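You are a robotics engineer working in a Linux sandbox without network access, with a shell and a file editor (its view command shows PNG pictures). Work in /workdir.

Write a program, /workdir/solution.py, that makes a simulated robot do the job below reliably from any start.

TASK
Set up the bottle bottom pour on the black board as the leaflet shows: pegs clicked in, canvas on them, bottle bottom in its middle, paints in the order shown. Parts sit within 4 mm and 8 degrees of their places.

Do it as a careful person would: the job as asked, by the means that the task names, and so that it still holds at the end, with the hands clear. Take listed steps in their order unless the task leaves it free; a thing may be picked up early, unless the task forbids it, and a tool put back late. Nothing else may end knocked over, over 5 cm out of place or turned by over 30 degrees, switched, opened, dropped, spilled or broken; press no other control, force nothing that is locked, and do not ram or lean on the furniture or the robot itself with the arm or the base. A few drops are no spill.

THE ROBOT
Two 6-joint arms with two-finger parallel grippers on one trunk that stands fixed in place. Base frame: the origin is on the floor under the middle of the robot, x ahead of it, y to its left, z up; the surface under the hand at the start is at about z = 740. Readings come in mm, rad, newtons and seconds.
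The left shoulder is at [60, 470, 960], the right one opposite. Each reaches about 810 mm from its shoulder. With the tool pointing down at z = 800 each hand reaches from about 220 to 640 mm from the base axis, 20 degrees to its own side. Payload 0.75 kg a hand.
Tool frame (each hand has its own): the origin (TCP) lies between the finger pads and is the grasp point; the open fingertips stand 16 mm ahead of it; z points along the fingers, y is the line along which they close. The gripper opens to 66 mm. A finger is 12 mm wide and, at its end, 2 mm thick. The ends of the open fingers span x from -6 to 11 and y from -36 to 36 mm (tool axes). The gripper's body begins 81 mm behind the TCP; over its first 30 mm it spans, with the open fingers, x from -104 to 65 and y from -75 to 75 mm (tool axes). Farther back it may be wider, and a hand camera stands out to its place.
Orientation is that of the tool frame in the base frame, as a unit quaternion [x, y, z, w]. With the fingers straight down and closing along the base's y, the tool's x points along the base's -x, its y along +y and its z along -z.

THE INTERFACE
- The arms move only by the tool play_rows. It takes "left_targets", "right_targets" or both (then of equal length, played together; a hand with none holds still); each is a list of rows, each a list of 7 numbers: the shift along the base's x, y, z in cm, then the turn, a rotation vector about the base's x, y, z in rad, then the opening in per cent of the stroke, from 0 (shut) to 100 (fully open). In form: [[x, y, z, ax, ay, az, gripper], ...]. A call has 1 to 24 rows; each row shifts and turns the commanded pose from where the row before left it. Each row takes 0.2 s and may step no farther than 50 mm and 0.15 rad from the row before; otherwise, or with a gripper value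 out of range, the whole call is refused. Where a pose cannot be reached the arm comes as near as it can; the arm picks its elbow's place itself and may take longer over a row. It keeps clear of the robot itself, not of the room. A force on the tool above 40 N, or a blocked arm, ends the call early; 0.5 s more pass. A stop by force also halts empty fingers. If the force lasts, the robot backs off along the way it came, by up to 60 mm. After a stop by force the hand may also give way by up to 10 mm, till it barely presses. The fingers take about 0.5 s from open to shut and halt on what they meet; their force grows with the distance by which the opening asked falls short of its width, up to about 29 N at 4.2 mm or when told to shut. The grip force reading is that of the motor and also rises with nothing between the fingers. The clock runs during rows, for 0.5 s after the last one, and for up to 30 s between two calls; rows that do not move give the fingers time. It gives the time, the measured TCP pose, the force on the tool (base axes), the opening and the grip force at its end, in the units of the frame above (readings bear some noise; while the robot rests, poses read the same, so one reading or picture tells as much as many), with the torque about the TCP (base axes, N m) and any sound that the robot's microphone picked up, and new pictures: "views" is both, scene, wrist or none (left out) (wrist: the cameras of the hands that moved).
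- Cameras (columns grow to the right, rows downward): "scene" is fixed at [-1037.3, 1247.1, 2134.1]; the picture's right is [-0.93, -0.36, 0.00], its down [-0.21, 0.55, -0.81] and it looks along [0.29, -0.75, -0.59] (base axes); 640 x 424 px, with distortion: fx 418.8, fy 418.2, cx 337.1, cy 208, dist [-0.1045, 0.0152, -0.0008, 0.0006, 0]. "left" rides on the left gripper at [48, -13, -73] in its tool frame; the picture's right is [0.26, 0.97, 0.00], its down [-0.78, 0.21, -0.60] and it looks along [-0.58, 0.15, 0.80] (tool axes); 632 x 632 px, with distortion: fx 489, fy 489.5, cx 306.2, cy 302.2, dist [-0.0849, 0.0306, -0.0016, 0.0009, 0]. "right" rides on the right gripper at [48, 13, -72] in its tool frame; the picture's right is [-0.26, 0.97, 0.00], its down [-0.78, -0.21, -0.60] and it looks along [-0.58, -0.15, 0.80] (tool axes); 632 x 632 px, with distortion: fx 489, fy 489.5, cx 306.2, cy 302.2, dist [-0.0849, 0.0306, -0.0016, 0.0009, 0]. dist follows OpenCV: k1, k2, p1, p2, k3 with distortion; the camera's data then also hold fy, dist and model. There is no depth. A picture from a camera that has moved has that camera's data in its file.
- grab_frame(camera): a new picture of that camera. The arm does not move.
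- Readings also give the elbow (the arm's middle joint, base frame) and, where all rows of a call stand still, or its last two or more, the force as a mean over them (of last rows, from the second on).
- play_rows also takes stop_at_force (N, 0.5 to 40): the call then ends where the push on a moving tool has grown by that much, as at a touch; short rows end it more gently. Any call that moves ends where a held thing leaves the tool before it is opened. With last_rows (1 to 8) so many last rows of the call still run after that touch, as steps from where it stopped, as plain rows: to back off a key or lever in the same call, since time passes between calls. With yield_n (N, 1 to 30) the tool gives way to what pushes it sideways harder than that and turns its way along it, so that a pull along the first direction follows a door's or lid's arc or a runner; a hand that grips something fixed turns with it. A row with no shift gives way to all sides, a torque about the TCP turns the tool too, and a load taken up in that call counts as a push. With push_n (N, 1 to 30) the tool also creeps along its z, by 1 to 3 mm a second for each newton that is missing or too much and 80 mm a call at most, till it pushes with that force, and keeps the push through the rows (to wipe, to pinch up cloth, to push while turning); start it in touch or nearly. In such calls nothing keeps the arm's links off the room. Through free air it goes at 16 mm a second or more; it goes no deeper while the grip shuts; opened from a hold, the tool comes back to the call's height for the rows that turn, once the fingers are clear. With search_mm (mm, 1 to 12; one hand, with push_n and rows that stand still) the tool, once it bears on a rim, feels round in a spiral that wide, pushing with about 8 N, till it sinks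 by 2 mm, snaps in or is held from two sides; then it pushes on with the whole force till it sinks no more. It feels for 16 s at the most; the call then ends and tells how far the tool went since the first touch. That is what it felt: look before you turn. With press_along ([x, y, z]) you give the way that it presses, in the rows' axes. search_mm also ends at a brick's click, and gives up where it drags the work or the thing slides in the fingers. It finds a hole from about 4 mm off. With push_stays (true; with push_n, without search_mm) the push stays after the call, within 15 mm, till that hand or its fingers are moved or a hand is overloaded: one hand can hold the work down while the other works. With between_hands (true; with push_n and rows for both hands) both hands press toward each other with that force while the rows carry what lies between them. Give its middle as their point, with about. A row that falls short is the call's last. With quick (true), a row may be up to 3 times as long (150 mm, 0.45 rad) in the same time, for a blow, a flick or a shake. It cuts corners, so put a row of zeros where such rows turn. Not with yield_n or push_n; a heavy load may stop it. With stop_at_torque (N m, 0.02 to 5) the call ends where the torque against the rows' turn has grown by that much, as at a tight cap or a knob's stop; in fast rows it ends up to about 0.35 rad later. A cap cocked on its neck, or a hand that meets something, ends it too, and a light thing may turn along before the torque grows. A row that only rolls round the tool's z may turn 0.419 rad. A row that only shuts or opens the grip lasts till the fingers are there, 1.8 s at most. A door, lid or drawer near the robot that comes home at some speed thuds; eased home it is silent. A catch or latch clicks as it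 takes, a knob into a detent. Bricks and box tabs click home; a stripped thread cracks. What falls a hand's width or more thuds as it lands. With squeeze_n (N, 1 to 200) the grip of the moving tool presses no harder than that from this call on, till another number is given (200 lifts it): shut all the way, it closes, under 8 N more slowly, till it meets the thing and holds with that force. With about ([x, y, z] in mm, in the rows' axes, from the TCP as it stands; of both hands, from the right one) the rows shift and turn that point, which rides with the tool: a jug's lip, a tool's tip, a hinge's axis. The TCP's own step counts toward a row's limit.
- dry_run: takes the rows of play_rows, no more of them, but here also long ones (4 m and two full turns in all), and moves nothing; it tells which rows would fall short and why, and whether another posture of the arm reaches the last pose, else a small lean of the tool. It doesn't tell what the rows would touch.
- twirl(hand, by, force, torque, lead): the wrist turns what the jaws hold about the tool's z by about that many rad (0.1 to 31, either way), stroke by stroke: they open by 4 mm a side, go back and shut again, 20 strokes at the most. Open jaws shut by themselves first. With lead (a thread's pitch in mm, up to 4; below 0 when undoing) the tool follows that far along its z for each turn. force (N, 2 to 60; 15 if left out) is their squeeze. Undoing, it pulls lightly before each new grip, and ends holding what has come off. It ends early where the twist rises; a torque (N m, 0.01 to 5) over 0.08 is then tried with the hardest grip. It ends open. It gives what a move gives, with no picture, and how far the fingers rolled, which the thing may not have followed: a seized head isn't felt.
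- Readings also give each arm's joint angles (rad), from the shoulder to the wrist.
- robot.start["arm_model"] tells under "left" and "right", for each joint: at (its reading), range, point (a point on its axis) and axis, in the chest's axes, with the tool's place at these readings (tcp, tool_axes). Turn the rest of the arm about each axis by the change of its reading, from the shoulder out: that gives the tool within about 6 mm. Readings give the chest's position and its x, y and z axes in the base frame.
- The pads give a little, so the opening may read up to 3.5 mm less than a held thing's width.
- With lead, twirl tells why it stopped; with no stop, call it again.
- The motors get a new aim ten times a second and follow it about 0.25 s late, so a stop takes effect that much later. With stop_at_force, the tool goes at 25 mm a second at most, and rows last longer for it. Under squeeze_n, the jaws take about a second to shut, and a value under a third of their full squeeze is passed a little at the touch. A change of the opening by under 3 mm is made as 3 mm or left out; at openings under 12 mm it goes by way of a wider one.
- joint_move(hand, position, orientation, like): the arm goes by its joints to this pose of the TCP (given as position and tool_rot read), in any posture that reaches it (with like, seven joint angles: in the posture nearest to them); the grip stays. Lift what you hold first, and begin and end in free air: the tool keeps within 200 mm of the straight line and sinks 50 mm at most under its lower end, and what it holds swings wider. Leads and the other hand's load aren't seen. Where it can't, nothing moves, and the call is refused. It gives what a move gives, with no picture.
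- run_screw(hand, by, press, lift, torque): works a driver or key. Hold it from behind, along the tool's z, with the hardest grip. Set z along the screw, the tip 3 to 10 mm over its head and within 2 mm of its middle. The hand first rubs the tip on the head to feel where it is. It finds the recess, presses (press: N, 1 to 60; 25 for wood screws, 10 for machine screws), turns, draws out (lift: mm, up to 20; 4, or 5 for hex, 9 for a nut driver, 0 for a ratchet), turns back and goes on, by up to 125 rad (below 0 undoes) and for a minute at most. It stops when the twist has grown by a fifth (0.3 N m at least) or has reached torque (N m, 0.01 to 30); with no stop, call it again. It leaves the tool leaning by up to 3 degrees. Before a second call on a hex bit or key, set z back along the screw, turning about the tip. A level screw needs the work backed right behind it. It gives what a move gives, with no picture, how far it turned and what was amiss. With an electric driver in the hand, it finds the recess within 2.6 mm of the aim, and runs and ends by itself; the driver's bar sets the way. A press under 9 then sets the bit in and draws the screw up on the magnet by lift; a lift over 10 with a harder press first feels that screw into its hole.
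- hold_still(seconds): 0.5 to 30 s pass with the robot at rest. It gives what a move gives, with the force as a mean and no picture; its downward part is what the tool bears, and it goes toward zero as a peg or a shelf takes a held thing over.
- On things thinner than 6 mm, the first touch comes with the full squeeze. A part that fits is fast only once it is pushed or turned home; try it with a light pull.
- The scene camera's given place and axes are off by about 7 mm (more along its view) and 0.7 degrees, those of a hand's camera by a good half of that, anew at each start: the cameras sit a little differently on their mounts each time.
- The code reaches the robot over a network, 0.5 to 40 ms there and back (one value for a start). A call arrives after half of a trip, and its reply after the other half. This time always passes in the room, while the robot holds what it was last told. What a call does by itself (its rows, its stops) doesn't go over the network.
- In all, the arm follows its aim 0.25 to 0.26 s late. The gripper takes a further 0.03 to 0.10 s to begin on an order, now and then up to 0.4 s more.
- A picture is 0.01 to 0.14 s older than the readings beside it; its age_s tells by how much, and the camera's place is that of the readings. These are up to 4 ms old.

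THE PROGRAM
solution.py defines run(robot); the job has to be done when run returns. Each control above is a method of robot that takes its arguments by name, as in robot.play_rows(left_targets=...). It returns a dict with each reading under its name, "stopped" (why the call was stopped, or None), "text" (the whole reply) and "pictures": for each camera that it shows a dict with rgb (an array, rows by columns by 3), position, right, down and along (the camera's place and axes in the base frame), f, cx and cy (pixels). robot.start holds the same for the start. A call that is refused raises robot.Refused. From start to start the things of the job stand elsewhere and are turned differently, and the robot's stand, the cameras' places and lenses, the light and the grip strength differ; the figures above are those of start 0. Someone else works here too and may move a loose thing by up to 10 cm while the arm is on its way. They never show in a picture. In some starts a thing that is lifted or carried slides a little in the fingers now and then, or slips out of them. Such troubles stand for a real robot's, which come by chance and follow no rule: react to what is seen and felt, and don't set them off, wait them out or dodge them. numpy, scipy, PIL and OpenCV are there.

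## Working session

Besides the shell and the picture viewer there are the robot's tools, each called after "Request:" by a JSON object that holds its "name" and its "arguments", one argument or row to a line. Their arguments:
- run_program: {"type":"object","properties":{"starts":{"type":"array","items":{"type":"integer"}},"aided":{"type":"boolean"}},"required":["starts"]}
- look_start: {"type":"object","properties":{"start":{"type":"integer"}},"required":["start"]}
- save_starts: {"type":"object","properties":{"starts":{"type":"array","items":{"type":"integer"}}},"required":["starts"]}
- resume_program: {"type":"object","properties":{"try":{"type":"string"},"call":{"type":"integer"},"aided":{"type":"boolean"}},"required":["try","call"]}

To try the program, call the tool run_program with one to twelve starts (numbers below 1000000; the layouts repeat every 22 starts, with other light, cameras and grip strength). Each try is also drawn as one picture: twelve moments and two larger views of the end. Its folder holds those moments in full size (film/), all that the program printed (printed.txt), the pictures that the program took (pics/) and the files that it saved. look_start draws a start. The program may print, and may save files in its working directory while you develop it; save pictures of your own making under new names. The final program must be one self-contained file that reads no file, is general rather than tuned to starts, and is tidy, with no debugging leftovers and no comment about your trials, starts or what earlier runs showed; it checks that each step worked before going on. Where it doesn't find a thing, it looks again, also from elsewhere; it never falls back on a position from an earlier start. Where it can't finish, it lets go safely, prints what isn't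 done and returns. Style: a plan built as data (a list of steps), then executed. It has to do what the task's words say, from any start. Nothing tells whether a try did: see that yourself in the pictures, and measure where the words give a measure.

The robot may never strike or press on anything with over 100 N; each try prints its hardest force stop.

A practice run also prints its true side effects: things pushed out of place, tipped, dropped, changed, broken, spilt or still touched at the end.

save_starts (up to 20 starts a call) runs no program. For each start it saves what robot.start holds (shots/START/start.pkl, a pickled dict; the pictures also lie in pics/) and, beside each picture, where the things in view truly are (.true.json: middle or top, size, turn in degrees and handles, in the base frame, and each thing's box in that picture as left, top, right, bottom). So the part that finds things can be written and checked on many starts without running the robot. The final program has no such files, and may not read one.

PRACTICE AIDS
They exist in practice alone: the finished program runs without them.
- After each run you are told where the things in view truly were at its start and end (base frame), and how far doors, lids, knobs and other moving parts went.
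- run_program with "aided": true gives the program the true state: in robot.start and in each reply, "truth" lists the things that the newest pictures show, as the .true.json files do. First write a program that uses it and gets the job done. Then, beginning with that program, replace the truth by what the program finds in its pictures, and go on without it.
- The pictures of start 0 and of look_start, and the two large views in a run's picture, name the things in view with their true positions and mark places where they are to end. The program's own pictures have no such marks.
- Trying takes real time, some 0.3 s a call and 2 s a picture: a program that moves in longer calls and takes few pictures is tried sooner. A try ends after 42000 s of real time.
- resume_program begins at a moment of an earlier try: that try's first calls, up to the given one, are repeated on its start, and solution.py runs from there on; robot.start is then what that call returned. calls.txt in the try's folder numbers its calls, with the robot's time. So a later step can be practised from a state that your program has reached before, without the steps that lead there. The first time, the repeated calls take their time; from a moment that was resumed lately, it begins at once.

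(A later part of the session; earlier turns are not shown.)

```bash
cd /workdir && cat p/50_arm.py p/60_calibrate.py
```

```text
# ------------------------------------------------------------------------------ an arm

# Expected size of the errors of an arm: joint offsets, pose of its foot, pose of its camera.
ARM_ERRORS = np.array([0.012] * 3 + [0.04] * 3 + [6] * 3 + [0.005] * 3 + [4] * 3 + [0.005] * 3)
JOINT_COST = np.array([1.0, 1.0, 1.0, 0.5, 0.5, 0.3])
# Joints stick and slip, so smaller corrections than these are not tried.
FINEST_STEP = np.array([0.0009, 0.001, 0.0014, 0.005, 0.003, 0.012])
STIFFNESS = np.array([650, 220, 550, 100, 200, 50])  # N m for each rad
MOST_TRIM = np.array([0.003, 0.014, 0.007, 0.005, 0.005, 0.005])


def friction_lag(q):
    """How far the joints come to rest from their aim: after a falling and after a rising move."""
    reach = norm(joint_frames(q)[3][:2, 3]) / 1000
    return np.array([[0.002, 0.1 * reach + 0.004, 0.01, 0.002, 0.006, 0.002],
                     [-0.002, 0.025 * reach - 0.0075, -0.001, -0.002, -0.002, -0.002]])


def usable(q, margin=0.07):
    """Whether joint readings keep off the end stops and off a stretched elbow."""
    inside = (q > JOINT_RANGES[0] + margin) & (q < JOINT_RANGES[1] - margin)
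    return inside.all(-1) & (q[..., 2] > 0.45 + margin)


class Arm:
    """One arm: its calibrated model, its latest readings and the ways to move it."""

    def __init__(self, robot, hand):
        self.robot, self.hand = robot, hand
        self.foot = shift(*SHOULDERS[hand])
        self.errors = np.zeros(len(ARM_ERRORS))
        self.load = np.zeros((0, 4))
        self.note(robot.start)
        self.opening = min(self.gap, STROKE)
        self.aim = self.q.copy()
        self.trim = np.zeros((2, 6))

    # The model.

    @property
    def mount(self):
        return displaced(nominal_mount(self.hand), self.errors[12:])

    @property
    def tool(self):
        return self.tool_at(self.q)

    def slip(self, q):
        """How far the true joint angles lie from these readings."""
        shove, swivel = self.errors[6:9], self.errors[9:12]
        tip = joint_frames(q)[-1][..., :3, 3]
        weights = np.array([0.001] * 3 + [0.5] * 3)
        error = np.concatenate([shove + np.cross(swivel, tip), swivel + 0 * tip], -1) * weights
        slopes = jacobian(q) * weights[:, None]
        across = np.swapaxes(slopes, -1, -2)
        return self.errors[:6] + np.linalg.solve(across @ slopes + 1e-4 * np.eye(6),
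                                                 across @ error[..., None])[..., 0]

    def tool_at(self, q):
        """Where the tool truly is at these joint readings."""
        return self.read_pose(q + self.slip(q))

    def read_pose(self, q):
        """Where the robot takes the tool to be at these joint readings."""
        return self.foot @ joint_frames(q)[-1]

    def solve(self, tools, bend):
        """Joint readings for true tool poses; NaN where these lie out of reach."""
        true = joint_angles(inverse(self.foot) @ tools, bend)
        near = usable(true - self.errors[:6], 0)
        q = np.where(near[..., None], true - self.errors[:6], np.nan)
        for _ in range(3):
            q[near] = true[near] - self.slip(q[near])
        return np.where(usable(q)[..., None], q, np.nan)

    def azimuth_of(self, point):
        return heading(np.asarray(point)[:2] - self.foot[:2, 3])

    def room(self, q, blocks, balls=None):
        """Clearance of the hand, its load and the forearm at each row of joint readings."""
        balls = np.vstack([hand_balls(self.opening), self.load]) if balls is None else balls
        frames = joint_frames(np.atleast_2d(q + self.slip(np.asarray(q))))
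        forearm = carry(self.foot @ frames[2], np.outer([120, 180, 240], Z))
        points = np.concatenate([carry(self.foot @ frames[-1], balls[:, :3]), forearm], 1)
        return clearance(points, np.r_[balls[:, 3], 40, 40, 40], blocks)

    # Readings.

    def note(self, reply):
        """Takes in a reply. The finer pose reading sharpens the joint readings."""
        name = self.hand + '_'
        q = np.array(reply[name + 'joint angles'])[JOINT_SLOTS] * JOINT_SIGNS[self.hand]
        pose = make_pose(Rotation.from_quat(reply[name + 'tool_rot']).as_matrix(),
                         reply[name + 'position'])
        noise = np.array([0.1] * 3 + [0.001] * 3)
        slopes = jacobian(q) / noise[:, None]
        self.q = q + np.linalg.solve(slopes.T @ slopes + np.eye(6) / 0.001 ** 2,
                                     slopes.T @ (difference(pose, self.read_pose(q)) / noise))
        self.gap = reply[name + 'finger_gap']
        self.reply = reply
        return reply

    def photograph(self):
        picture = self.robot.grab_frame(camera=self.hand)['pictures'][self.hand]
        return View(picture, self.tool, self.mount, self.gap)

    # Moves.

    def lag(self, q, rising):
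        falling_lag, rising_lag = friction_lag(q) + self.trim
        return np.where(rising, rising_lag, falling_lag)

    def aim_joints(self, aim):
        """Gives the joints a new aim; by rows if the robot finds no way of its own."""
        pose, like = self.read_pose(aim), np.zeros(7)
        like[JOINT_SLOTS] = aim * JOINT_SIGNS[self.hand]
        try:
            self.note(self.robot.joint_move(
                hand=self.hand, position=pose[:3, 3].tolist(), like=like.tolist(),
                orientation=Rotation.from_matrix(pose[:3, :3]).as_quat().tolist()))
            stopped, self.aim = self.reply['stopped'], aim
        except self.robot.Refused:
            count = int(abs(aim - self.aim) @ [0.8, 0.8, 0.6, 0.35, 0.35, 0.35] / 0.045) + 1
            stopped = self.play(np.linspace(self.aim, aim, count + 1)[1:])
        if stopped or abs(self.q - aim).max() > 0.2:
            self.aim = self.q.copy()
            raise Trouble(f'the {self.hand} arm did not arrive: {stopped}')

    def swing(self, q):
        """Goes by the joints to these readings, through free air."""
        self.aim_joints(q - self.lag(q, q > self.q))

    def relax(self):
        """Aims the joints at where they are, so that the hand presses on nothing."""
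        self.aim_joints(self.q - (friction_lag(self.q) + self.trim).mean(0))

    def play(self, aims, rest=1, **options):
        """Plays rows through these joint aims, then rests for some rows."""
        poses = self.read_pose(np.vstack([self.aim, *aims]))
        steps = [difference(b, a) * [0.1, 0.1, 0.1, 1, 1, 1] for a, b in zip(poses, poses[1:])]
        rows = [[*map(float, step), float(100 * self.opening / STROKE)]
                for step in steps + [np.zeros(6)] * rest]
        self.aim = np.vstack([self.aim, *aims])[-1]
        for first in range(0, len(rows), 24):
            reply = self.note(self.robot.play_rows(
                **{self.hand + '_targets': rows[first:first + 24]}, **options))
            if reply['stopped'] or 'out of reach' in reply['text']:
                self.aim = self.q.copy()
                return reply['stopped'] or 'out of reach'
        return None

    def grip(self, opening, squeeze=None):
        self.opening = float(np.clip(opening, 0, STROKE))
        self.play([], rest=3, **({'squeeze_n': squeeze} if squeeze else {}))

    def glide(self, goal, pace=12.0, **options):
        """Moves the tool straight to a true pose, pace mm a row, allowing for joint friction."""
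        start = self.tool
        step = difference(goal, start)
        count = math.ceil(max(norm(step[:3]) / pace, norm(step[3:]) / 0.08, 1))
        tools = np.array([displaced(start, step * (k + 1) / count) for k in range(count)])
        path = self.solve(tools, np.sign(self.q[4] + self.errors[4]))
        if np.isnan(path).any() or abs(np.diff(np.vstack([self.q, path]), axis=0)).max() > 0.6:
            raise Trouble(f'the {self.hand} arm has no straight way')
        aims, held, way = [self.aim], self.q, np.zeros(6)
        for q in path:
            moving = abs(q - held) > FINEST_STEP
            turning = moving & (np.sign(q - held) != way)
            way = np.where(moving, np.sign(q - held), way)
            if len(aims) == 1:
                aims.append(np.where(turning, held - self.lag(held, way > 0), self.aim))
            held = np.where(moving, q, held)
            aims.append(np.where(moving, q - self.lag(q, way > 0), aims[-1]))
        stopped = self.play(aims[1:], **options)
        if not stopped:
            self.trim += 0.3 * (self.q - held) * [way < 0, way > 0]
            self.trim = np.clip(self.trim, -MOST_TRIM, MOST_TRIM)
        return stopped

    def press(self, goal, force):
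        """Aims the tool at a pose and, through the give of its joints, pushes straight down there."""
        q = self.solve(goal, np.sign(self.q[4] + self.errors[4]))
        if np.isnan(q).any():
            raise Trouble(f'the {self.hand} arm has no straight way')
        torques = -force * jacobian(q)[2] / 1000
        aim = q - self.lag(q, torques > 0) + torques / STIFFNESS
        return self.play(np.linspace(self.aim, aim, 4 + int(force / 4))[1:], rest=2)

    def heard(self, sound):
        return any(line.startswith('heard') and sound in line for line in self.reply['text'].splitlines())

    def settle(self, goal, tolerance=1.0, tries=5):
        """Corrects the tool's pose in free air until the readings agree with the goal."""
        for _ in range(tries):
            error = difference(goal, self.tool)
            if norm(error[:3]) < tolerance and norm(error[3:]) < 0.025 * tolerance:
                break
            self.glide(goal)

    def route(self, goal, blocks):
        """Joint waypoints from here to the goal that keep clear of the blocks, or None."""
        def free(a, b, margin):
            count = int(max(abs(b - a) * JOINT_COST) / 0.03) + 2
            return self.room(np.linspace(a, b, count), blocks).min() > margin

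        def raised(q, height):
            return q - np.array([0, 1, 0, 0, 0, 0]) * height

        margin = min(25, 0.7 * self.room([self.q, goal], blocks).min() - 0.5)
        middle = (self.q + goal) / 2
        ways = [[]] + [[raised(middle, h)] for h in (0.15, 0.3)]
        ways += [[raised(self.q, h), raised(goal, h)] for h in (0.12, 0.25, 0.4, 0.6)]
        detours = np.random.default_rng(0).normal(size=(60, 6)) * [0.3, 0.3, 0.3, 0.5, 0.5, 0.5]
        ways += [[raised(self.q, 0.1), raised(middle, 0.3) + d, raised(goal, 0.1)] for d in detours]
        for way in ways:
            stops = np.array([self.q, *way, goal])
            if usable(stops[1:-1]).all() and all(free(a, b, margin) for a, b in zip(stops, stops[1:])):
                return stops
        return None

    def travel(self, goal, blocks):
        stops = self.route(goal, blocks)
        if stops is None:
            raise Trouble(f'the {self.hand} arm has no free way')
        for a, b in zip(stops, stops[1:]):
            count = int(max(abs(b - a) * JOINT_COST) / 0.55) + 1
            for q in np.linspace(a, b, count + 1)[1:]:
                self.swing(q)
        self.play([], rest=2)

    def viewpoints(self, target, distances, azimuths, tilts):
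        """Joint readings from which the camera looks at a target in the given directions."""
        distance, azimuth, tilt, roll = grid(distances, azimuths, tilts, rad(range(0, 360, 20)))
        cameras = shift(*target) @ pointing(azimuth, tilt, roll) @ shift(z=-distance)
        q = np.vstack([self.solve(cameras @ inverse(self.mount), bend) for bend in (1, -1)])
        return q[np.isfinite(q[:, 0])]

    def easiest(self, options, blocks, margin=25, penalty=0.0):
        """Of many joint readings, the nearest that leave enough room, or None."""
        cost = abs(options - self.q) @ JOINT_COST + penalty
        for batch in np.array_split(options[np.argsort(cost)], len(options) // 100 + 1):
            clear = self.room(batch, blocks) > margin if len(batch) else []
            if np.any(clear):
                return batch[np.argmax(clear)]
        return None


# ------------------------------------------------------------------------------ calibration

PLATFORM = Block(shift(-115, 0, 790), (300, 700, 45))
TABLETOP = Block(shift(500, 0, TABLE - 200), (900, 1200, 200))
# Until the things have been found, the hands keep above them and short of the table's back.
UNKNOWN = [Block(shift(500, 0, 620), (900, 1200, 200)), Block(shift(940, 0, 900), (300, 900, 130)),
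           PLATFORM]
AHEAD = np.array([470, 0, BOARD_TOP])


def calibrate(arms, sightings, board):
    """Fits the errors of the arms and the board's pose to sightings of the board.

    An arm's sighting holds its joint readings, some marked points and the directions in which its
    camera saw them. Returns the board's pose and the miss of each sighting, in rad.
    """
    size = len(ARM_ERRORS)

    def apply(values):
        for k, arm in enumerate(arms):
            arm.errors = values[k * size:(k + 1) * size] * ARM_ERRORS
        return displaced(board, np.r_[values[-3:-1] * 10, 0, 0, 0, values[-1] / 20])

    def misses(values):
        pose = apply(values)
        return np.concatenate([
            unit(np.einsum('nij,nkj->nki', (inverse(arm.tool_at(q) @ arm.mount) @ pose)[:, :3],
                           np.insert(points, 3, 1, 2))) - rays for arm, q, points, rays in stacks])

    stacks = [(arm, *map(np.array, zip(*sightings[arm]))) for arm in arms if sightings[arm]]
    start = np.concatenate([arm.errors / ARM_ERRORS for arm in arms] + [np.zeros(3)])
    values = least_squares(lambda v: np.r_[misses(v).ravel() / 0.0015, v[:-3]], start,
                           loss='soft_l1', f_scale=2).x
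    return apply(values), norm(misses(values)).mean(1)


def sighting(arm, view, fit):
    points = fit.points[np.linspace(0, len(fit.points) - 1, 12).astype(int)]
    return arm.q, points, unit(carry(inverse(view.pose) @ fit.pose, points))


def varied_postures(arm, target, count, blocks):
    """Postures that look at the target and differ as much as can be, in a handy order."""
    azimuths = arm.azimuth_of(target) + rad([-70, -35, 0, 35, 70, 140, -140])
    options = arm.viewpoints(target, [230, 300, 370], azimuths, rad([12, 28, 42]))
    options = options[(abs(options[:, 3]) < 1.9) & (abs(options[:, 5]) < 2.8)
                      & (options[:, 2] > 0.7) & (abs(options[:, 4]) > 0.35)]
    options = options[np.random.default_rng(0).permutation(len(options))[:600]]
    options = options[arm.room(options, blocks) > 45]
    chosen, apart = [], np.full(len(options), np.inf)
    while len(options) and len(chosen) < count:
        chosen.append(options[apart.argmax()])
        apart = np.minimum(apart, norm((options - chosen[-1]) * [2, 1.5, 1.5, 0.8, 1, 0.5]))
    while chosen:
        yield chosen.pop(int(np.argmin(abs(np.array(chosen) - arm.q) @ JOINT_COST)))
```

```bash
cd /workdir && cat p/70_parts.py
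```

```text
# ------------------------------------------------------------------------------ the parts

PAD_X = 2.5


@dataclass(eq=False)
class Grips:
    """Tool poses in a part's frame at which the fingers, opened so far, shut on the same width.

    Grips of the same kind leave the part lying alike in the hand.
    """
    width: float
    opening: float
    tools: np.ndarray
    costs: np.ndarray
    kinds: np.ndarray = None
    upright_only: bool = False


def grips_across(width, opening, tilts, heights, bites, azimuths=(0,), cost=0.0, upright_only=False):
    """Grips across a round part: the point bite mm behind the fingertips lies on its axis."""
    tilt, height, bite, azimuth, roll = grid(rad(tilts), heights, bites, rad(azimuths), (0, math.pi))
    tools = shift(z=height) @ pointing(azimuth, tilt, roll) @ shift(-PAD_X, 0, bite - FINGERTIP)
    costs = cost + abs(height - heights[0]) / 10 + abs(bite - bites[0]) / 3
    return Grips(width, opening, tools, costs, upright_only=upright_only)


def grips_by_ends(length, opening, bites, cost):
    bite, roll = grid(bites, (-math.pi / 2, math.pi / 2))
    tools = pointing(0, math.pi / 2, roll) @ shift(-PAD_X, 0, bite - FINGERTIP)
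    return Grips(length, opening, tools, cost + abs(bite - bites[0]) / 3)


def grips_by_edge(level_tools, asides):
    """Grips on the faces of the canvas, the hand pitched just enough to clear what lies below."""
    kind, pitch = grid(np.arange(len(level_tools)), rad(np.arange(14, 42, 2)))
    tools = level_tools[kind] @ turn(0, pitch * np.sign(level_tools[kind, 2, 1]))
    return Grips(17, 36, tools, 4 * pitch + abs(asides[kind]) / 40, kinds=kind)


class Part:
    """A thing to be set in place: its shape, its last known pose, how it is found and held.

    A part without symmetry is round. attitudes lists the tilts in which it can be put down on the
    way, with their costs. An outline counts as found with least_share of it and least_hits points.
    """
    symmetry, attitudes, squeeze = 0, [], 200
    least_share, least_hits, doubt = 0.55, 40, 0.15

    def __init__(self, name):
        self.name, self.pose = name, None

    def tidied(self, pose):
        """A round part's pose, spun about its axis so that its y axis is level."""
        if self.symmetry:
            return pose
        return shift(*pose[:3, 3]) @ turn(2, heading(pose[:, 2])) @ turn(1, lean(pose))

    def spun_like(self, pose, other):
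        """A round part's pose, spun about its axis so that it comes nearest to another."""
        if self.symmetry:
            return pose
        m = inverse(pose) @ other
        return pose @ turn(2, math.atan2(m[1, 0] - m[0, 1], m[0, 0] + m[1, 1]))

    def spins(self, pose):
        """Turns about its own axis that leave the part looking the same, and their costs."""
        count = self.symmetry or 30
        if self.symmetry or abs(pose[2, 2]) > 0.9:
            return np.arange(count) * 2 * math.pi / count, np.zeros(count)
        spins = rad(np.arange(-50, 51, 10))
        return spins, 3 * abs(spins)

    def hanging(self, grip):
        """What a grip becomes once the part is lifted."""
        return grip

    def keeping(self, grips, grip):
        """The grips in which the part can be set down from this one."""
        return Grips(grips.width, grips.opening, grip[None], np.zeros(1))

    def miss(self, goal):
        """How far the part lies from a pose, and by what angle it is turned from it."""
        error = inverse(goal) @ self.pose
        spin = wrap(heading(error[:, 0]), 2 * math.pi / self.symmetry) if self.symmetry else 0
        return norm(error[:3, 3]), math.hypot(lean(error), spin)

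    def fit(self, views, pose, freedom, spans, floor=-math.inf):
        fit = fit_outline(views, self.shape.outline, pose, freedom, spans, self.layer, self.contrast, floor)
        fit.pose = self.spun_like(fit.pose, pose)
        return fit

    def credible(self, views, fit):
        return fit.share > self.least_share and fit.hits > self.least_hits

    def find(self, scene, views, centre, reach):
        """Fits of everything within reach of a place that the views show to be like this part."""
        fits = []
        for near, poses in self.guesses(views, lambda step: scene.surface(self, centre, reach, step)):
            tries = [self.fit(near, pose, [5] * 3 + [self.doubt] * 3, (5, 3, 2, 1.5, 1.2), scene.floor(pose))
                     for pose in poses]
            fits += [fit for fit in tries if self.credible(near, fit)]
        return fits


class Peg(Part):
    shape, layer, contrast = PEG, staticmethod(red_light), 10
    least_share, least_hits, doubt = 0.45, 25, 0.3
    attitudes = [(rad(90), 0.0)]
    grips = [grips_across(19, 27, [0, 15, 30, 34, 38, 42, 46, 50, 54, 58, 65, 75, 90, 105, 120, 130,
                                   140, 150, 165, 180], [6, 10], [6, 3.5]),
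             grips_by_ends(35, 43, [6, 3.5], 1.0)]

    def guesses(self, views, surface):
        for spot in spots(views, redness, 90, surface(3) + 11 * Z, 7):
            near = showing(views, spot)
            poses = [*lying(spot, rad(95), 12), shift(*spot), shift(*spot) @ DOWNWARD]
            poses = seek_outline(near, PEG.outline, poses, offsets_within(9, 3, (-6, 0, 6)), redness, 2.5, 25)
            reverse = [shift(*pose[:3, 2] * 10) @ pose @ turn(0, math.pi) for pose in poses[:3]]
            yield near, poses[:3] + reverse + [pose for pose in poses[3:] if lean(pose) < 0.1]


class Pot(Part):
    layer, contrast, squeeze, least_hits = staticmethod(colours), 14, 12, 50
    attitudes = [(0, 0.0), (rad(83), 2.0)]
    grips = [grips_across(47, 56, [0, 10, 20, 30], [22], [12], upright_only=True),
             grips_across(47, 53, [38, 46, 54, 58, 62, 66, 70], [22], [7], cost=0.5, upright_only=True),
             grips_across(42, 55, [34, 38, 42, 46, 50, 54, 58, 65, 75, 90, 105, 120, 130, 140, 150],
                          [4, 8], [12], cost=0.3)]

    def __init__(self, paint):
        super().__init__(f'{paint} paint')
        self.paint, self.shape = PAINTS[paint], PLAIN_POT if paint == 'white' else POT

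    def credible(self, views, fit):
        spine = [(0, 0, z) for z in (-20, -10, 0)] if lean(fit.pose) > 1 else circle(9, 5, POT.top)
        return super().credible(views, fit) and vote(views, *self.paint, carry(fit.pose, spine)).mean() > 0.4

    def guesses(self, views, surface):
        for height, upright in ((50, True), (21, False)):
            for spot in spots(views, *self.paint, surface(5) + height * Z, 4):
                near = showing(views, spot)
                poses = [shift(*spot - POT.top * Z)] if upright else lying(spot, rad(83), 16)
                offsets = offsets_within(12, 4, (-11, -4, 2, 8) if upright else (-1, 6))
                yield near, seek_outline(near, self.shape.outline, poses, offsets, colours, 3, 14)[:3]


class BottleBottom(Part):
    shape, layer, contrast, squeeze, symmetry, least_share = DOME, staticmethod(darkness), 25, 5, 5, 0.6
    attitudes = [(0, 0.0)]
    grips = [grips_across(57, STROKE, [0, 10, 20, 30, 40], [-5, -3], [4.5], range(0, 72, 12))]

    def guesses(self, views, surface):
        for spot in spots(views, blueness, 30, surface(6) + 17.5 * Z, 4):
            near = showing(views, spot)
            poses = shift(*spot - 5 * Z) @ turn(2, rad(np.arange(0, 72, 9)))
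            offsets = offsets_within(12, 2, (-4.5, 0, 4.5))
            yield near, seek_outline(near, DOME.outline, poses, offsets, darkness, 3, 20)[:2]


class Canvas(Part):
    """It is taken by its faces at an edge. Lifted, it lines up with the fingers and hangs aslant."""
    shape, layer, contrast, symmetry = CANVAS, staticmethod(colours), 14, 4
    least_hits, doubt = 70, 0.1
    asides, rolls = grid([0, -24, 24, -36, 36], rad([-90, 90]))
    grips = [grips_by_edge(shift(8 - CANVAS.half[0], asides) @ pointing(0, math.pi / 2, rolls), asides)]

    def hanging(self, grip):
        return grip @ turn(0, math.asin(grip[2, 2]) * np.sign(grip[2, 1]))

    def keeping(self, grips, grip):
        return grips_by_edge(grip[None], np.zeros(1))

    def guesses(self, views, surface):
        for level in (TABLE + 50, TABLE + 35, TABLE + 18):
            for spot in spots(views, brightness, 120, surface(25) * [1, 1, 0] + (level + CANVAS.top) * Z, 2):
                near = showing(views, spot, 6)
                yield near, scan(near, CANVAS.outline, spot - CANVAS.top * Z, 150,
                                 rad(np.arange(0, 90, 10)), colours, 14)


# ------------------------------------------------------------------------------ the scene

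class Scene:
    """What is known of the table: the boards, the leaflet and the parts."""

    def __init__(self, board):
        self.board, self.trays, self.fixtures = board, [], []
        self.pegs = [Peg(f'peg {k + 1}') for k in range(len(HOLES))]
        self.canvas, self.dome = Canvas('canvas'), BottleBottom('bottle bottom')
        self.pots = {paint: Pot(paint) for paint in PAINTS}
        self.parts = [*self.pegs, self.canvas, self.dome, *self.pots.values()]

    def add_leaflet(self, leaflet):
        self.fixtures.append(Block(leaflet @ SHEET @ shift(z=-60), (213, 153, 62)))

    def add_stand(self):
        """The canvas lies on a cross on its tray, which has a rack at its other end."""
        tray = min(self.trays, key=lambda pose: norm(pose[:3, 3] - self.canvas.pose[:3, 3]))
        side = np.sign(carry(inverse(tray), self.canvas.pose[:3, 3])[0])
        self.fixtures += [Block(tray @ shift(-113 * side, 0, 6), (13.5, 85, 10.5)),
                          Block(tray @ shift(50 * side, 0, 15), (81, 10, 19)),
                          Block(tray @ shift(50 * side, 0, 15), (10, 81, 19))]

    def grounds(self):
        thickness = BOARD_TOP - TABLE
        return [TABLETOP, Block(self.board @ shift(z=-thickness), (BOARD_HALF, BOARD_HALF, thickness)),
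                *map(TRAY.block, self.trays)]

    def others(self, part):
        return [other for other in self.parts if other is not part and other.pose is not None]

    def things(self, without=None):
        return [PLATFORM, *self.fixtures] + [part.shape.block(part.pose) for part in self.others(without)]

    def blocks(self, without=None):
        return self.grounds() + self.things(without)

    def heights(self, points, part=None):
        """Heights of what a part would rest on at these points."""
        supports = self.grounds()
        if part is self.dome and self.canvas.pose is not None:
            supports.append(CANVAS.block(self.canvas.pose))
        return np.max([np.where(block.distance(points * [1, 1, 0] + block.pose[2, 3] * Z) < 0,
                                block.pose[2, 3] + block.half[2], TABLE) for block in supports], 0)

    def surface(self, part, centre, reach, step):
        points = level_grid(centre, reach, step)
        points[..., 2] = self.heights(points, part)
        return points

    def floor(self, pose):
        """The level below which nothing shows of a part that is sunk into the board."""
        sunk = lean(pose) < 0.4 and self.heights(pose[:3, 3]) > BOARD_TOP - 1
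        return BOARD_TOP + 1 if sunk else -math.inf

    def rested(self, part, pose):
        """A measured pose, set down on the ground where it lies within a hair of it."""
        gap = clearance(carry(pose, part.shape.balls()[:, :3])[None], 0, self.grounds())[0]
        return shift(z=-gap) @ pose if abs(gap) < 3.5 else pose

    def free_spots(self, part):
        """Points on flat ground with room around them for a part."""
        radius = part.shape.radius
        spots = np.stack(grid(np.arange(300, 640, 12.0), np.arange(-420, 421, 12.0), [900]), 1)
        rims = spots[:, None] + circle(part.shape.top + 2, 12)
        heights = self.heights(rims)
        spots[:, 2] = heights[:, 0]
        pits = carry(self.board, SOCKETS + HOLES)
        pit_radii = np.array([22] * len(SOCKETS) + [5] * len(HOLES))
        column = spots[:, None] + np.outer([10, 25, 40], Z)
        return spots[(np.ptp(heights, axis=1) < 1) & (clearance(column, 0, self.things(part)) > radius + 12)
                     & (norm(spots[:, None] - pits) > pit_radii + part.shape.top + 4).all(1)]


# ------------------------------------------------------------------------------ planning holds

HOVER, CANVAS_LIFT = 45.0, 85.0


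@dataclass
class Hold:
    """How an arm holds a part at some pose, and the way by which the hand comes and goes.

    hover and lifted are the joint readings at the far end of that way, without and with the part.
    """
    arm: Arm
    grips: Grips
    pose: np.ndarray
    tool: np.ndarray
    way: np.ndarray
    hover: np.ndarray
    lifted: np.ndarray
    cost: float


def awkwardness(q):
    """Cost of postures near a stretched elbow, a straight wrist or an end stop."""
    to_stop = np.minimum(q - JOINT_RANGES[0], JOINT_RANGES[1] - q).min(-1)
    return (12 * np.clip(0.95 - q[..., 2], 0, 1) ** 2 + 25 * np.clip(0.55 - abs(q[..., 4]), 0, 1) ** 2
            + 4 * np.clip(0.25 - to_stop, 0, 1) + 0.1 * abs(q[..., 3]))


def holds_with(scene, arm, part, pose, grips, setting_down):
    """The best hold of each kind that an arm can take with these grips on a part at this pose."""
    spins, spin_costs = part.spins(pose)
    spin, grip = grid(np.arange(len(spins)), np.arange(len(grips.tools)))
    poses = pose @ turn(2, spins[spin])
    tools = poses @ grips.tools[grip]
    downward = tools[:, 2, 2] < -0.2
    spin, grip, poses, tools = spin[downward], grip[downward], poses[downward], tools[downward]
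    backward = -tools[:, :3, 2]
    ways = [0 * backward + Z, backward, unit(backward * [1, 1, 0] + 0.15 * Z)]
    ways = ways[2:] if part is scene.canvas else ways[:1] if setting_down else ways
    hand, body = hand_balls(grips.opening), carry(pose, part.shape.balls()[::2, :3])
    grounds, things, best = scene.grounds(), scene.things(part), {}
    for way, bend in itertools.product(ways, (1, -1)):
        q = np.array([arm.solve(shift(*(way * away).T) @ tools, bend) for away in (0, HOVER / 3, HOVER)])
        lifted = arm.solve(shift(z=CANVAS_LIFT) @ tools, bend) if part is scene.canvas else q[-1]
        fine = np.flatnonzero(abs(np.diff([*q, lifted], axis=0)).max((0, 2), initial=0) < 0.6)
        fine = fine[arm.room(q[0, fine], grounds, hand) > 0.7]
        rooms = [np.minimum(arm.room(step[fine], things, hand),
                            arm.room(step[fine], grounds, hand) + 10 * (k == 0)) for k, step in enumerate(q)]
        if not setting_down and part is not scene.canvas:
            rooms += [clearance(body + away * way[fine, None], 0, things + grounds) + 3
                      for away in (HOVER / 3, HOVER)]
        room = np.min(rooms, 0)
        costs = (awkwardness(q[:, fine]).max(0) + spin_costs[spin[fine]] + grips.costs[grip[fine]] / 2
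                 + 0.25 * np.clip(10 - room, 0, None) + 0.5 * (1 - way[fine, 2])
                 + 0.6 * (1 + tools[fine, 2, 2]))
        for k, cost in zip(fine[room > 1.2], costs[room > 1.2]):
            kind = (arm, grips, grip[k] if grips.kinds is None else grips.kinds[grip[k]])
            if kind not in best or cost < best[kind].cost:
                best[kind] = Hold(arm, grips, poses[k], tools[k], way[k], q[-1, k], lifted[k], cost)
    return best


def holds_at(scene, arms, part, pose, setting_down=False, held=None):
    """The holds of all kinds that the arms can take on a part at this pose, or keep on it."""
    choices = [(arm, grips) for arm in arms for grips in part.grips
               if not grips.upright_only or lean(pose) < 0.3] + ([held] if held else [])
    return {kind: hold for arm, grips in choices
            for kind, hold in holds_with(scene, arm, part, pose, grips, setting_down).items()}


def cheapest_pair(firsts, seconds):
    """Of two sets of holds, the pair of one kind that costs least: cost, first and second."""
    pairs = [(hold.cost + seconds[kind].cost, hold, seconds[kind])
             for kind, hold in firsts.items() if kind in seconds]
    return min(pairs, key=lambda pair: pair[0], default=(math.inf, None, None))


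def stopovers(scene, part, arms):
    """Poses at which a part can rest within easy reach of these arms, with what they cost."""
    spots = scene.free_spots(part)
    strain = np.max([abs(norm(spots[:, :2] - arm.foot[:2, 3]) - 440) for arm in arms], 0)
    strain -= np.minimum(clearance(spots[:, None] + 25 * Z, 0, scene.things(part)), 90)
    while len(spots):
        spot = spots[strain.argmin()]
        for tilt, cost in part.attitudes:
            for pose in lying(np.zeros(3), tilt, 12 if tilt else 1):
                lowest = carry(pose, part.shape.balls()[:, :3])[:, 2].min()
                yield shift(*spot - lowest * Z) @ pose, cost
        apart = norm(spots - spot) > 40
        spots, strain = spots[apart], strain[apart]


def plan_move(scene, arms, part, goal, held=None):
    """The next move of a part, to its goal or to a stop on the way: the holds at its two ends.

    held gives the arm and its grip if the part is in the hand already.
    """
    sources = ({(*held, 0): Hold(*held, part.pose, held[0].tool, Z, None, None, 0.0)} if held
               else holds_at(scene, arms, part, part.tidied(part.pose)))
    targets = holds_at(scene, arms, part, goal, True, held)
    if not sources or not targets:
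        raise Trouble(f'no hand can {"set down" if sources else "take"} the {part.name}')
    least, *best = cheapest_pair(sources, targets)
    ends = [min(holds.values(), key=lambda hold: hold.cost) for holds in (sources, targets)]
    bound = ends[0].cost + ends[1].cost + 4
    arms = [arm for arm in arms if arm in (ends[0].arm, ends[1].arm)]
    for count, (pose, cost) in enumerate(stopovers(scene, part, arms) if part.attitudes else []):
        if least < bound + count / 20 or count > 150:
            break
        between = holds_at(scene, arms, part, pose, True, held)
        there, *pair = cheapest_pair(sources, between)
        anew = {kind: hold for kind, hold in between.items() if kind[:2] != held}
        total = there + min(cheapest_pair(anew, targets)[0], 30) + cost + 1
        if total < least:
            least, best = total, pair
    if best[0] is None:
        raise Trouble(f'there is no way to bring the {part.name} to its place')
    return best
```

```bash
cd /workdir && cat p/80_lookout.py p/85_worker.py
```

```text
# ------------------------------------------------------------------------------ looking

MIDDLE = np.array([480, 0, TABLE])
# Rounds of views over the left half of the table, mirrored for the right half: the x and y looked
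# at, and the tilt and azimuth of the camera in degrees.
SURVEY = [[(370, 220, 8, 0), (370, 450, 8, 0), (620, 450, 22, 0), (620, 220, 22, 0), (480, 340, 40, 0),
           (480, 340, 40, -80), (480, 340, 40, 70), (450, 30, 20, -50)],
          [(280, 100, 12, -90), (270, 340, 15, -90), (400, 620, 15, 30), (650, 600, 30, 20),
           (730, 340, 35, -10), (640, 60, 30, -40), (520, 250, 30, -40), (480, 420, 25, 140)]]


class Lookout:
    """Moves the arms about, one at a time, and keeps the scene up to date with their cameras."""

    def __init__(self, robot):
        self.arms = [Arm(robot, hand) for hand in SIDES]
        self.scene, self.parked, self.surveyed = None, set(), False

    def blocks(self, without=None):
        return self.scene.blocks(without) if self.surveyed else UNKNOWN

    def park(self, arm):
        if arm not in self.parked:
            arm.travel(arm.solve(shift(330, arm.foot[1, 3], 1010) @ pointing(0, 0.3), 1), self.blocks())
            self.parked.add(arm)

    def go(self, arm, q, without=None):
        for other in self.arms:
            if other is not arm:
                self.park(other)
        self.parked.discard(arm)
        arm.travel(q, self.blocks(without))

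    def view(self, arm, target, distances, azimuths, tilts):
        """A list with a picture of the target from the handiest of these directions, if any will do."""
        q = arm.easiest(arm.viewpoints(target, distances, azimuths, tilts), self.blocks() + UNKNOWN[:1])
        if q is None:
            return []
        arm.grip(STROKE)
        self.go(arm, q)
        return [arm.photograph()]

    def look_around(self, target, distance, count):
        """Pictures of a place from several sides, taken by the arm that is nearer or at work."""
        arm = min(self.arms, key=lambda arm: norm(target[:2] - arm.foot[:2, 3]) + 150 * (arm in self.parked))
        views = []
        for swing, tilts in ((-55, (25, 35)), (55, (25, 35)), (0, (8, 15, 25)), (180, (15, 25)), (0, (45, 55))):
            if len(views) < count:
                azimuths = arm.azimuth_of(target) + rad(swing + np.array([-15, 0, 15]))
                views += self.view(arm, target, [distance, 1.2 * distance], azimuths, rad(tilts))
        return views

    def find_board(self, arm):
        """Seeks the black board ahead. Returns its rough pose and a sighting of it."""
        for offset, tilt in itertools.product(((0, 0), (0, -110), (0, 110), (110, 0)), (15, 28)):
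            target = AHEAD + [*offset, 0]
            for view in self.view(arm, target, [430, 400], [arm.azimuth_of(target)], rad([tilt])):
                fit = board_as_seen(view, shift(*target), math.pi)
                if fit:
                    return (shift(*fit.pose[:2, 3], BOARD_TOP) @ turn(2, heading(fit.pose[:, 0])),
                            sighting(arm, view, fit))
        raise Trouble('the black board is not to be seen')

    def calibrate(self):
        """Both arms look at the board from many postures, which tells their errors and its pose."""
        for arm in self.arms:
            self.park(arm)
        board, first = self.find_board(self.arms[0])
        sightings = {arm: [] for arm in self.arms}
        sightings[self.arms[0]].append(first)
        for arm in self.arms:
            for q in varied_postures(arm, board[:3, 3], 13, UNKNOWN):
                self.go(arm, q)
                view = arm.photograph()
                fit = board_as_seen(view, board, rad(10))
                if fit:
                    sightings[arm].append(sighting(arm, view, fit))
                    if len(sightings[arm]) in (3, 6):
                        board, _ = calibrate(self.arms, sightings, board)
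            board, misses = calibrate(self.arms, sightings, board)
            if len(sightings[arm]) < 7 or np.median(misses) > 0.003:
                raise Trouble(f'the {arm.hand} arm could not be calibrated')
        self.scene = Scene(board)

    def sweep(self, places):
        views = []
        for arm in sorted(self.arms, key=lambda arm: arm in self.parked):
            side = SIDES[arm.hand]
            for x, y, tilt, azimuth in places:
                views += self.view(arm, np.array([x, y * side, TABLE + 10]), [370, 400],
                                   rad(azimuth * side + np.array([-10, 10])), rad([tilt]))
        return views

    def claim(self, part, fits):
        """Gives a part the best of these fits that no other part stands in the way of."""
        others = [other.shape.block(other.pose) for other in self.scene.others(part)]
        fits = [fit for fit in fits if clearance(fit.pose[None, None, :3, 3], 0, others)[0] > 0.4 * part.shape.top]
        if fits:
            part.pose = self.scene.rested(part, best_fit(fits).pose)
        return bool(fits)

    def survey(self):
        """Finds the trays and all parts, with more pictures for as long as something is missing."""
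        scene, views = self.scene, []
        for places in SURVEY:
            views += self.sweep(places)
            scene.trays = find_trays(views)
            for part in scene.parts:
                if part.pose is None:
                    self.claim(part, part.find(self.scene, views, MIDDLE, 700))
            missing = [part.name for part in scene.parts if part.pose is None] + ['tray'] * (len(scene.trays) < 2)
            if not missing:
                scene.add_stand()
                return
        raise Trouble(f'not found: {", ".join(missing)}')

    def read_leaflet(self):
        """Finds the leaflet and returns the order of the paints that it shows."""
        views = []
        for distance, (x, y), tilt in ((480, (760, 0), 60), (420, (760, -120), 55), (420, (760, 120), 55)):
            for arm in sorted(self.arms, key=lambda arm: arm in self.parked):
                azimuths = rad(np.array([-15, -25]) * SIDES[arm.hand])
                views += self.view(arm, np.array([x, y, 850]), [distance], azimuths, rad([tilt]))
            fit = find_leaflet(views)
            order = fit and paint_order(views, fit.pose)
            if order:
                self.scene.add_leaflet(fit.pose)
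                return order
        raise Trouble('the leaflet cannot be read')

    def locate(self, part):
        """Finds a part anew: close to where it was last seen, then farther and farther around."""
        centre, part.pose, views = part.pose[:3, 3].copy(), None, []
        centre[2] = min(centre[2], BOARD_TOP + 35)
        near = 4.5 * norm(part.shape.balls()[:, :2]).max() ** 0.5 + 190
        for distance, reach, count in ((near, 50, 2), (380, 170, 3)):
            views += self.look_around(centre, distance, count)
            if self.claim(part, part.find(self.scene, views, centre, reach)):
                return
        for places in SURVEY:
            views += self.sweep(places)
            if self.claim(part, part.find(self.scene, views, MIDDLE, 700)):
                return
        raise Trouble(f'the {part.name} is nowhere to be seen')
# ------------------------------------------------------------------------------ handling

class Worker(Lookout):
    """Takes parts, carries them and sets them down, and checks each of these by sight."""

    def __init__(self, robot):
        super().__init__(robot)
        self.held = None
        self.grip = None

    def confirm(self, part, view, pose):
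        """The pose of a part that a view shows close to where it is thought to be, or None."""
        fit = part.fit([view], pose, [4, 4, 0.7, 0.1, 0.1, 0.15], (5, 3, 2, 1.2, 1.2), self.scene.floor(pose))
        if fit.share > 0.65 and fit.hits > 15 and norm(difference(fit.pose, pose)[:3]) < 5:
            return self.scene.rested(part, fit.pose)
        return None

    def approach(self, arm, goal, way, stop):
        """Goes to a pose along a way, straightening up where there are stop mm still to go."""
        for distance, pace, tolerance in ((stop, 12, 2.0), (0, 4, 1.3))[not stop:]:
            pose = shift(*way * distance) @ goal
            if arm.glide(pose, pace):
                raise Trouble(f"the {arm.hand} arm stopped: {arm.reply['stopped']}")
            arm.settle(pose, tolerance)

    def take(self, part, hold):
        """Picks a part up. Returns False if it is not where it was thought to be."""
        arm, grips = hold.arm, hold.grips
        self.go(arm, hold.hover)
        arm.grip(grips.opening)
        pose = self.confirm(part, arm.photograph(), hold.pose)
        if pose is None:
            return False
        part.pose, correction = pose, pose @ inverse(hold.pose)
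        try:
            self.approach(arm, correction @ hold.tool, hold.way, 20)
            grip = inverse(pose) @ arm.tool
            arm.grip(0, part.squeeze)
            if not -5 < arm.gap - grips.width < 4 + 8 * (part is self.scene.canvas):
                raise Trouble(f'the fingers missed the {part.name}')
        except Trouble:
            arm.grip(grips.opening)
            arm.glide(correction @ arm.tool_at(hold.hover))
            raise
        self.keep(arm, part, grips, part.hanging(inverse(hold.pose) @ hold.tool))
        arm.glide(correction @ arm.tool_at(hold.lifted), 6)
        return True

    def keep(self, arm, part, grips, grip):
        self.held, self.grip = (arm, part.keeping(grips, grip)), grip
        balls = part.shape.balls()
        arm.load = np.c_[carry(inverse(grip), balls[:, :3]), balls[:, 3]]

    def inspect_grip(self, part):
        """Looks at how the part lies in the hand."""
        arm, grips = self.held
        view = arm.photograph()
        if arm.gap < grips.width - 8:
            raise Trouble(f'the {part.name} has slipped from the fingers')
        pivot = shift(PAD_X, 0, FINGERTIP - 6)
        poses = pivot @ turn(1, rad([0, -20, 20, -40, 40])) @ inverse(pivot) @ inverse(self.grip)
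        fit = best_fit(part.fit([view.from_tool()], pose, [4, 0.7, 4, 0.03, 0.25, 0.03], (5, 3, 2, 1, 1))
                       for pose in poses)
        if fit.share > 0.5 and fit.hits > 12:
            self.keep(arm, part, grips, inverse(part.spun_like(fit.pose, poses[0])))
        return view, fit

    def bring(self, part, goal, pose=None):
        """Carries the part in the hand over a pose, or wherever is best on the way to its goal.

        Returns the hold that sets it down there.
        """
        for _ in range(4):
            (arm, grips), grip = self.held, self.grip
            holds = {} if pose is None else holds_with(self.scene, arm, part, pose, grips, True)
            hold = next(iter(holds.values()), None)
            if hold is None or hold.cost > 5:
                _, hold = plan_move(self.scene, self.arms, part, goal, self.held)
            pose = hold.pose
            self.go(arm, hold.lifted, part)
            self.inspect_grip(part)
            slide = difference(self.grip, grip)
            if norm(slide[:3]) < 3 and norm(slide[3:]) < 0.1:
                hold.tool = pose @ self.grip @ inverse(pose @ grip) @ hold.tool
                return hold
        raise Trouble(f'the {part.name} keeps sliding in the fingers')

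    def release(self, part, hold):
        """Opens the fingers and withdraws the hand."""
        arm = hold.arm
        part.pose = hold.pose
        arm.grip(hold.grips.opening)
        self.held, arm.load = None, np.zeros((0, 4))
        arm.glide(shift(*hold.way * HOVER) @ arm.tool, 6)

    def set_down(self, part, hold):
        self.approach(hold.arm, hold.tool, Z, 8)

    def plug_in(self, part, hold):
        """Feels for the hole with the pin of a peg, then pushes harder and harder until it clicks."""
        arm = hold.arm
        for offset in [0 * Z, 0 * Z, *circle(1.5, 5), *circle(3, 8)]:
            above = shift(*offset + 13.5 * Z) @ hold.tool
            self.approach(arm, above, Z, 0)
            arm.glide(shift(*offset + 5 * Z) @ hold.tool, 3)
            reached = difference(arm.tool, hold.tool)[:3]
            if reached[2] < 9.2:
                break
            arm.glide(shift(z=4) @ above)
        else:
            raise Trouble(f'{part.name} does not find its hole')
        for push in (8, 15, 22, 29):
            if arm.press(shift(*reached[:2]) @ hold.tool, push) or arm.heard('snap'):
                break
        arm.relax()

    def lay_down(self, part, hold):
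        """Sets the hanging edge of the canvas on the far pegs, then lowers it on the open finger."""
        arm = hold.arm
        pitch = math.asin(-hold.tool[2, 2])
        hinge = hold.pose @ shift(69.5, 0, CANVAS.bottom)
        tilted = hinge @ turn(1, pitch) @ inverse(hinge) @ hold.pose @ self.grip
        self.approach(arm, tilted, Z, 8)
        arm.grip(hold.grips.opening)
        arm.glide(hold.tool, 3)

    def advance(self, step):
        """Moves a part to its goal, or to a stop on the way there."""
        part, goal, pose = step.part, self.scene.board @ step.place, None
        if not self.held:
            source, target = plan_move(self.scene, self.arms, part, goal)
            if not self.take(part, source):
                return self.locate(part)
            self.inspect_grip(part)
            pose = target.pose
        hold = self.bring(part, goal, pose)
        arrived = norm(hold.pose[:3, 3] - goal[:3, 3]) < 1
        (step.seat if arrived else Worker.set_down)(self, part, hold)
        self.release(part, hold)
        part.pose = self.confirm(part, hold.arm.photograph(), hold.pose)
        if part.pose is None:
            part.pose = hold.pose
            self.locate(part)

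    def in_place(self, step):
        if self.held or step.part.pose is None:
            return False
        distance, angle = step.part.miss(self.scene.board @ step.place)
        return distance < 2.5 and angle < rad(5)


@dataclass
class Step:
    """A part, its place in the frame of the board and the way in which it is seated there."""
    part: Part
    place: np.ndarray
    seat: callable


def make_plan(scene, paints):
    return [*(Step(peg, shift(*hole + 6.5 * Z), Worker.plug_in) for peg, hole in zip(scene.pegs, HOLES)),
            Step(scene.canvas, shift(*SQUARE_MIDDLE + 32.5 * Z), Worker.lay_down),
            Step(scene.dome, shift(*SQUARE_MIDDLE + 53.5 * Z), Worker.set_down),
            *(Step(scene.pots[paint], shift(*socket + 13 * Z), Worker.set_down)
              for paint, socket in zip(paints, SOCKETS))]
```

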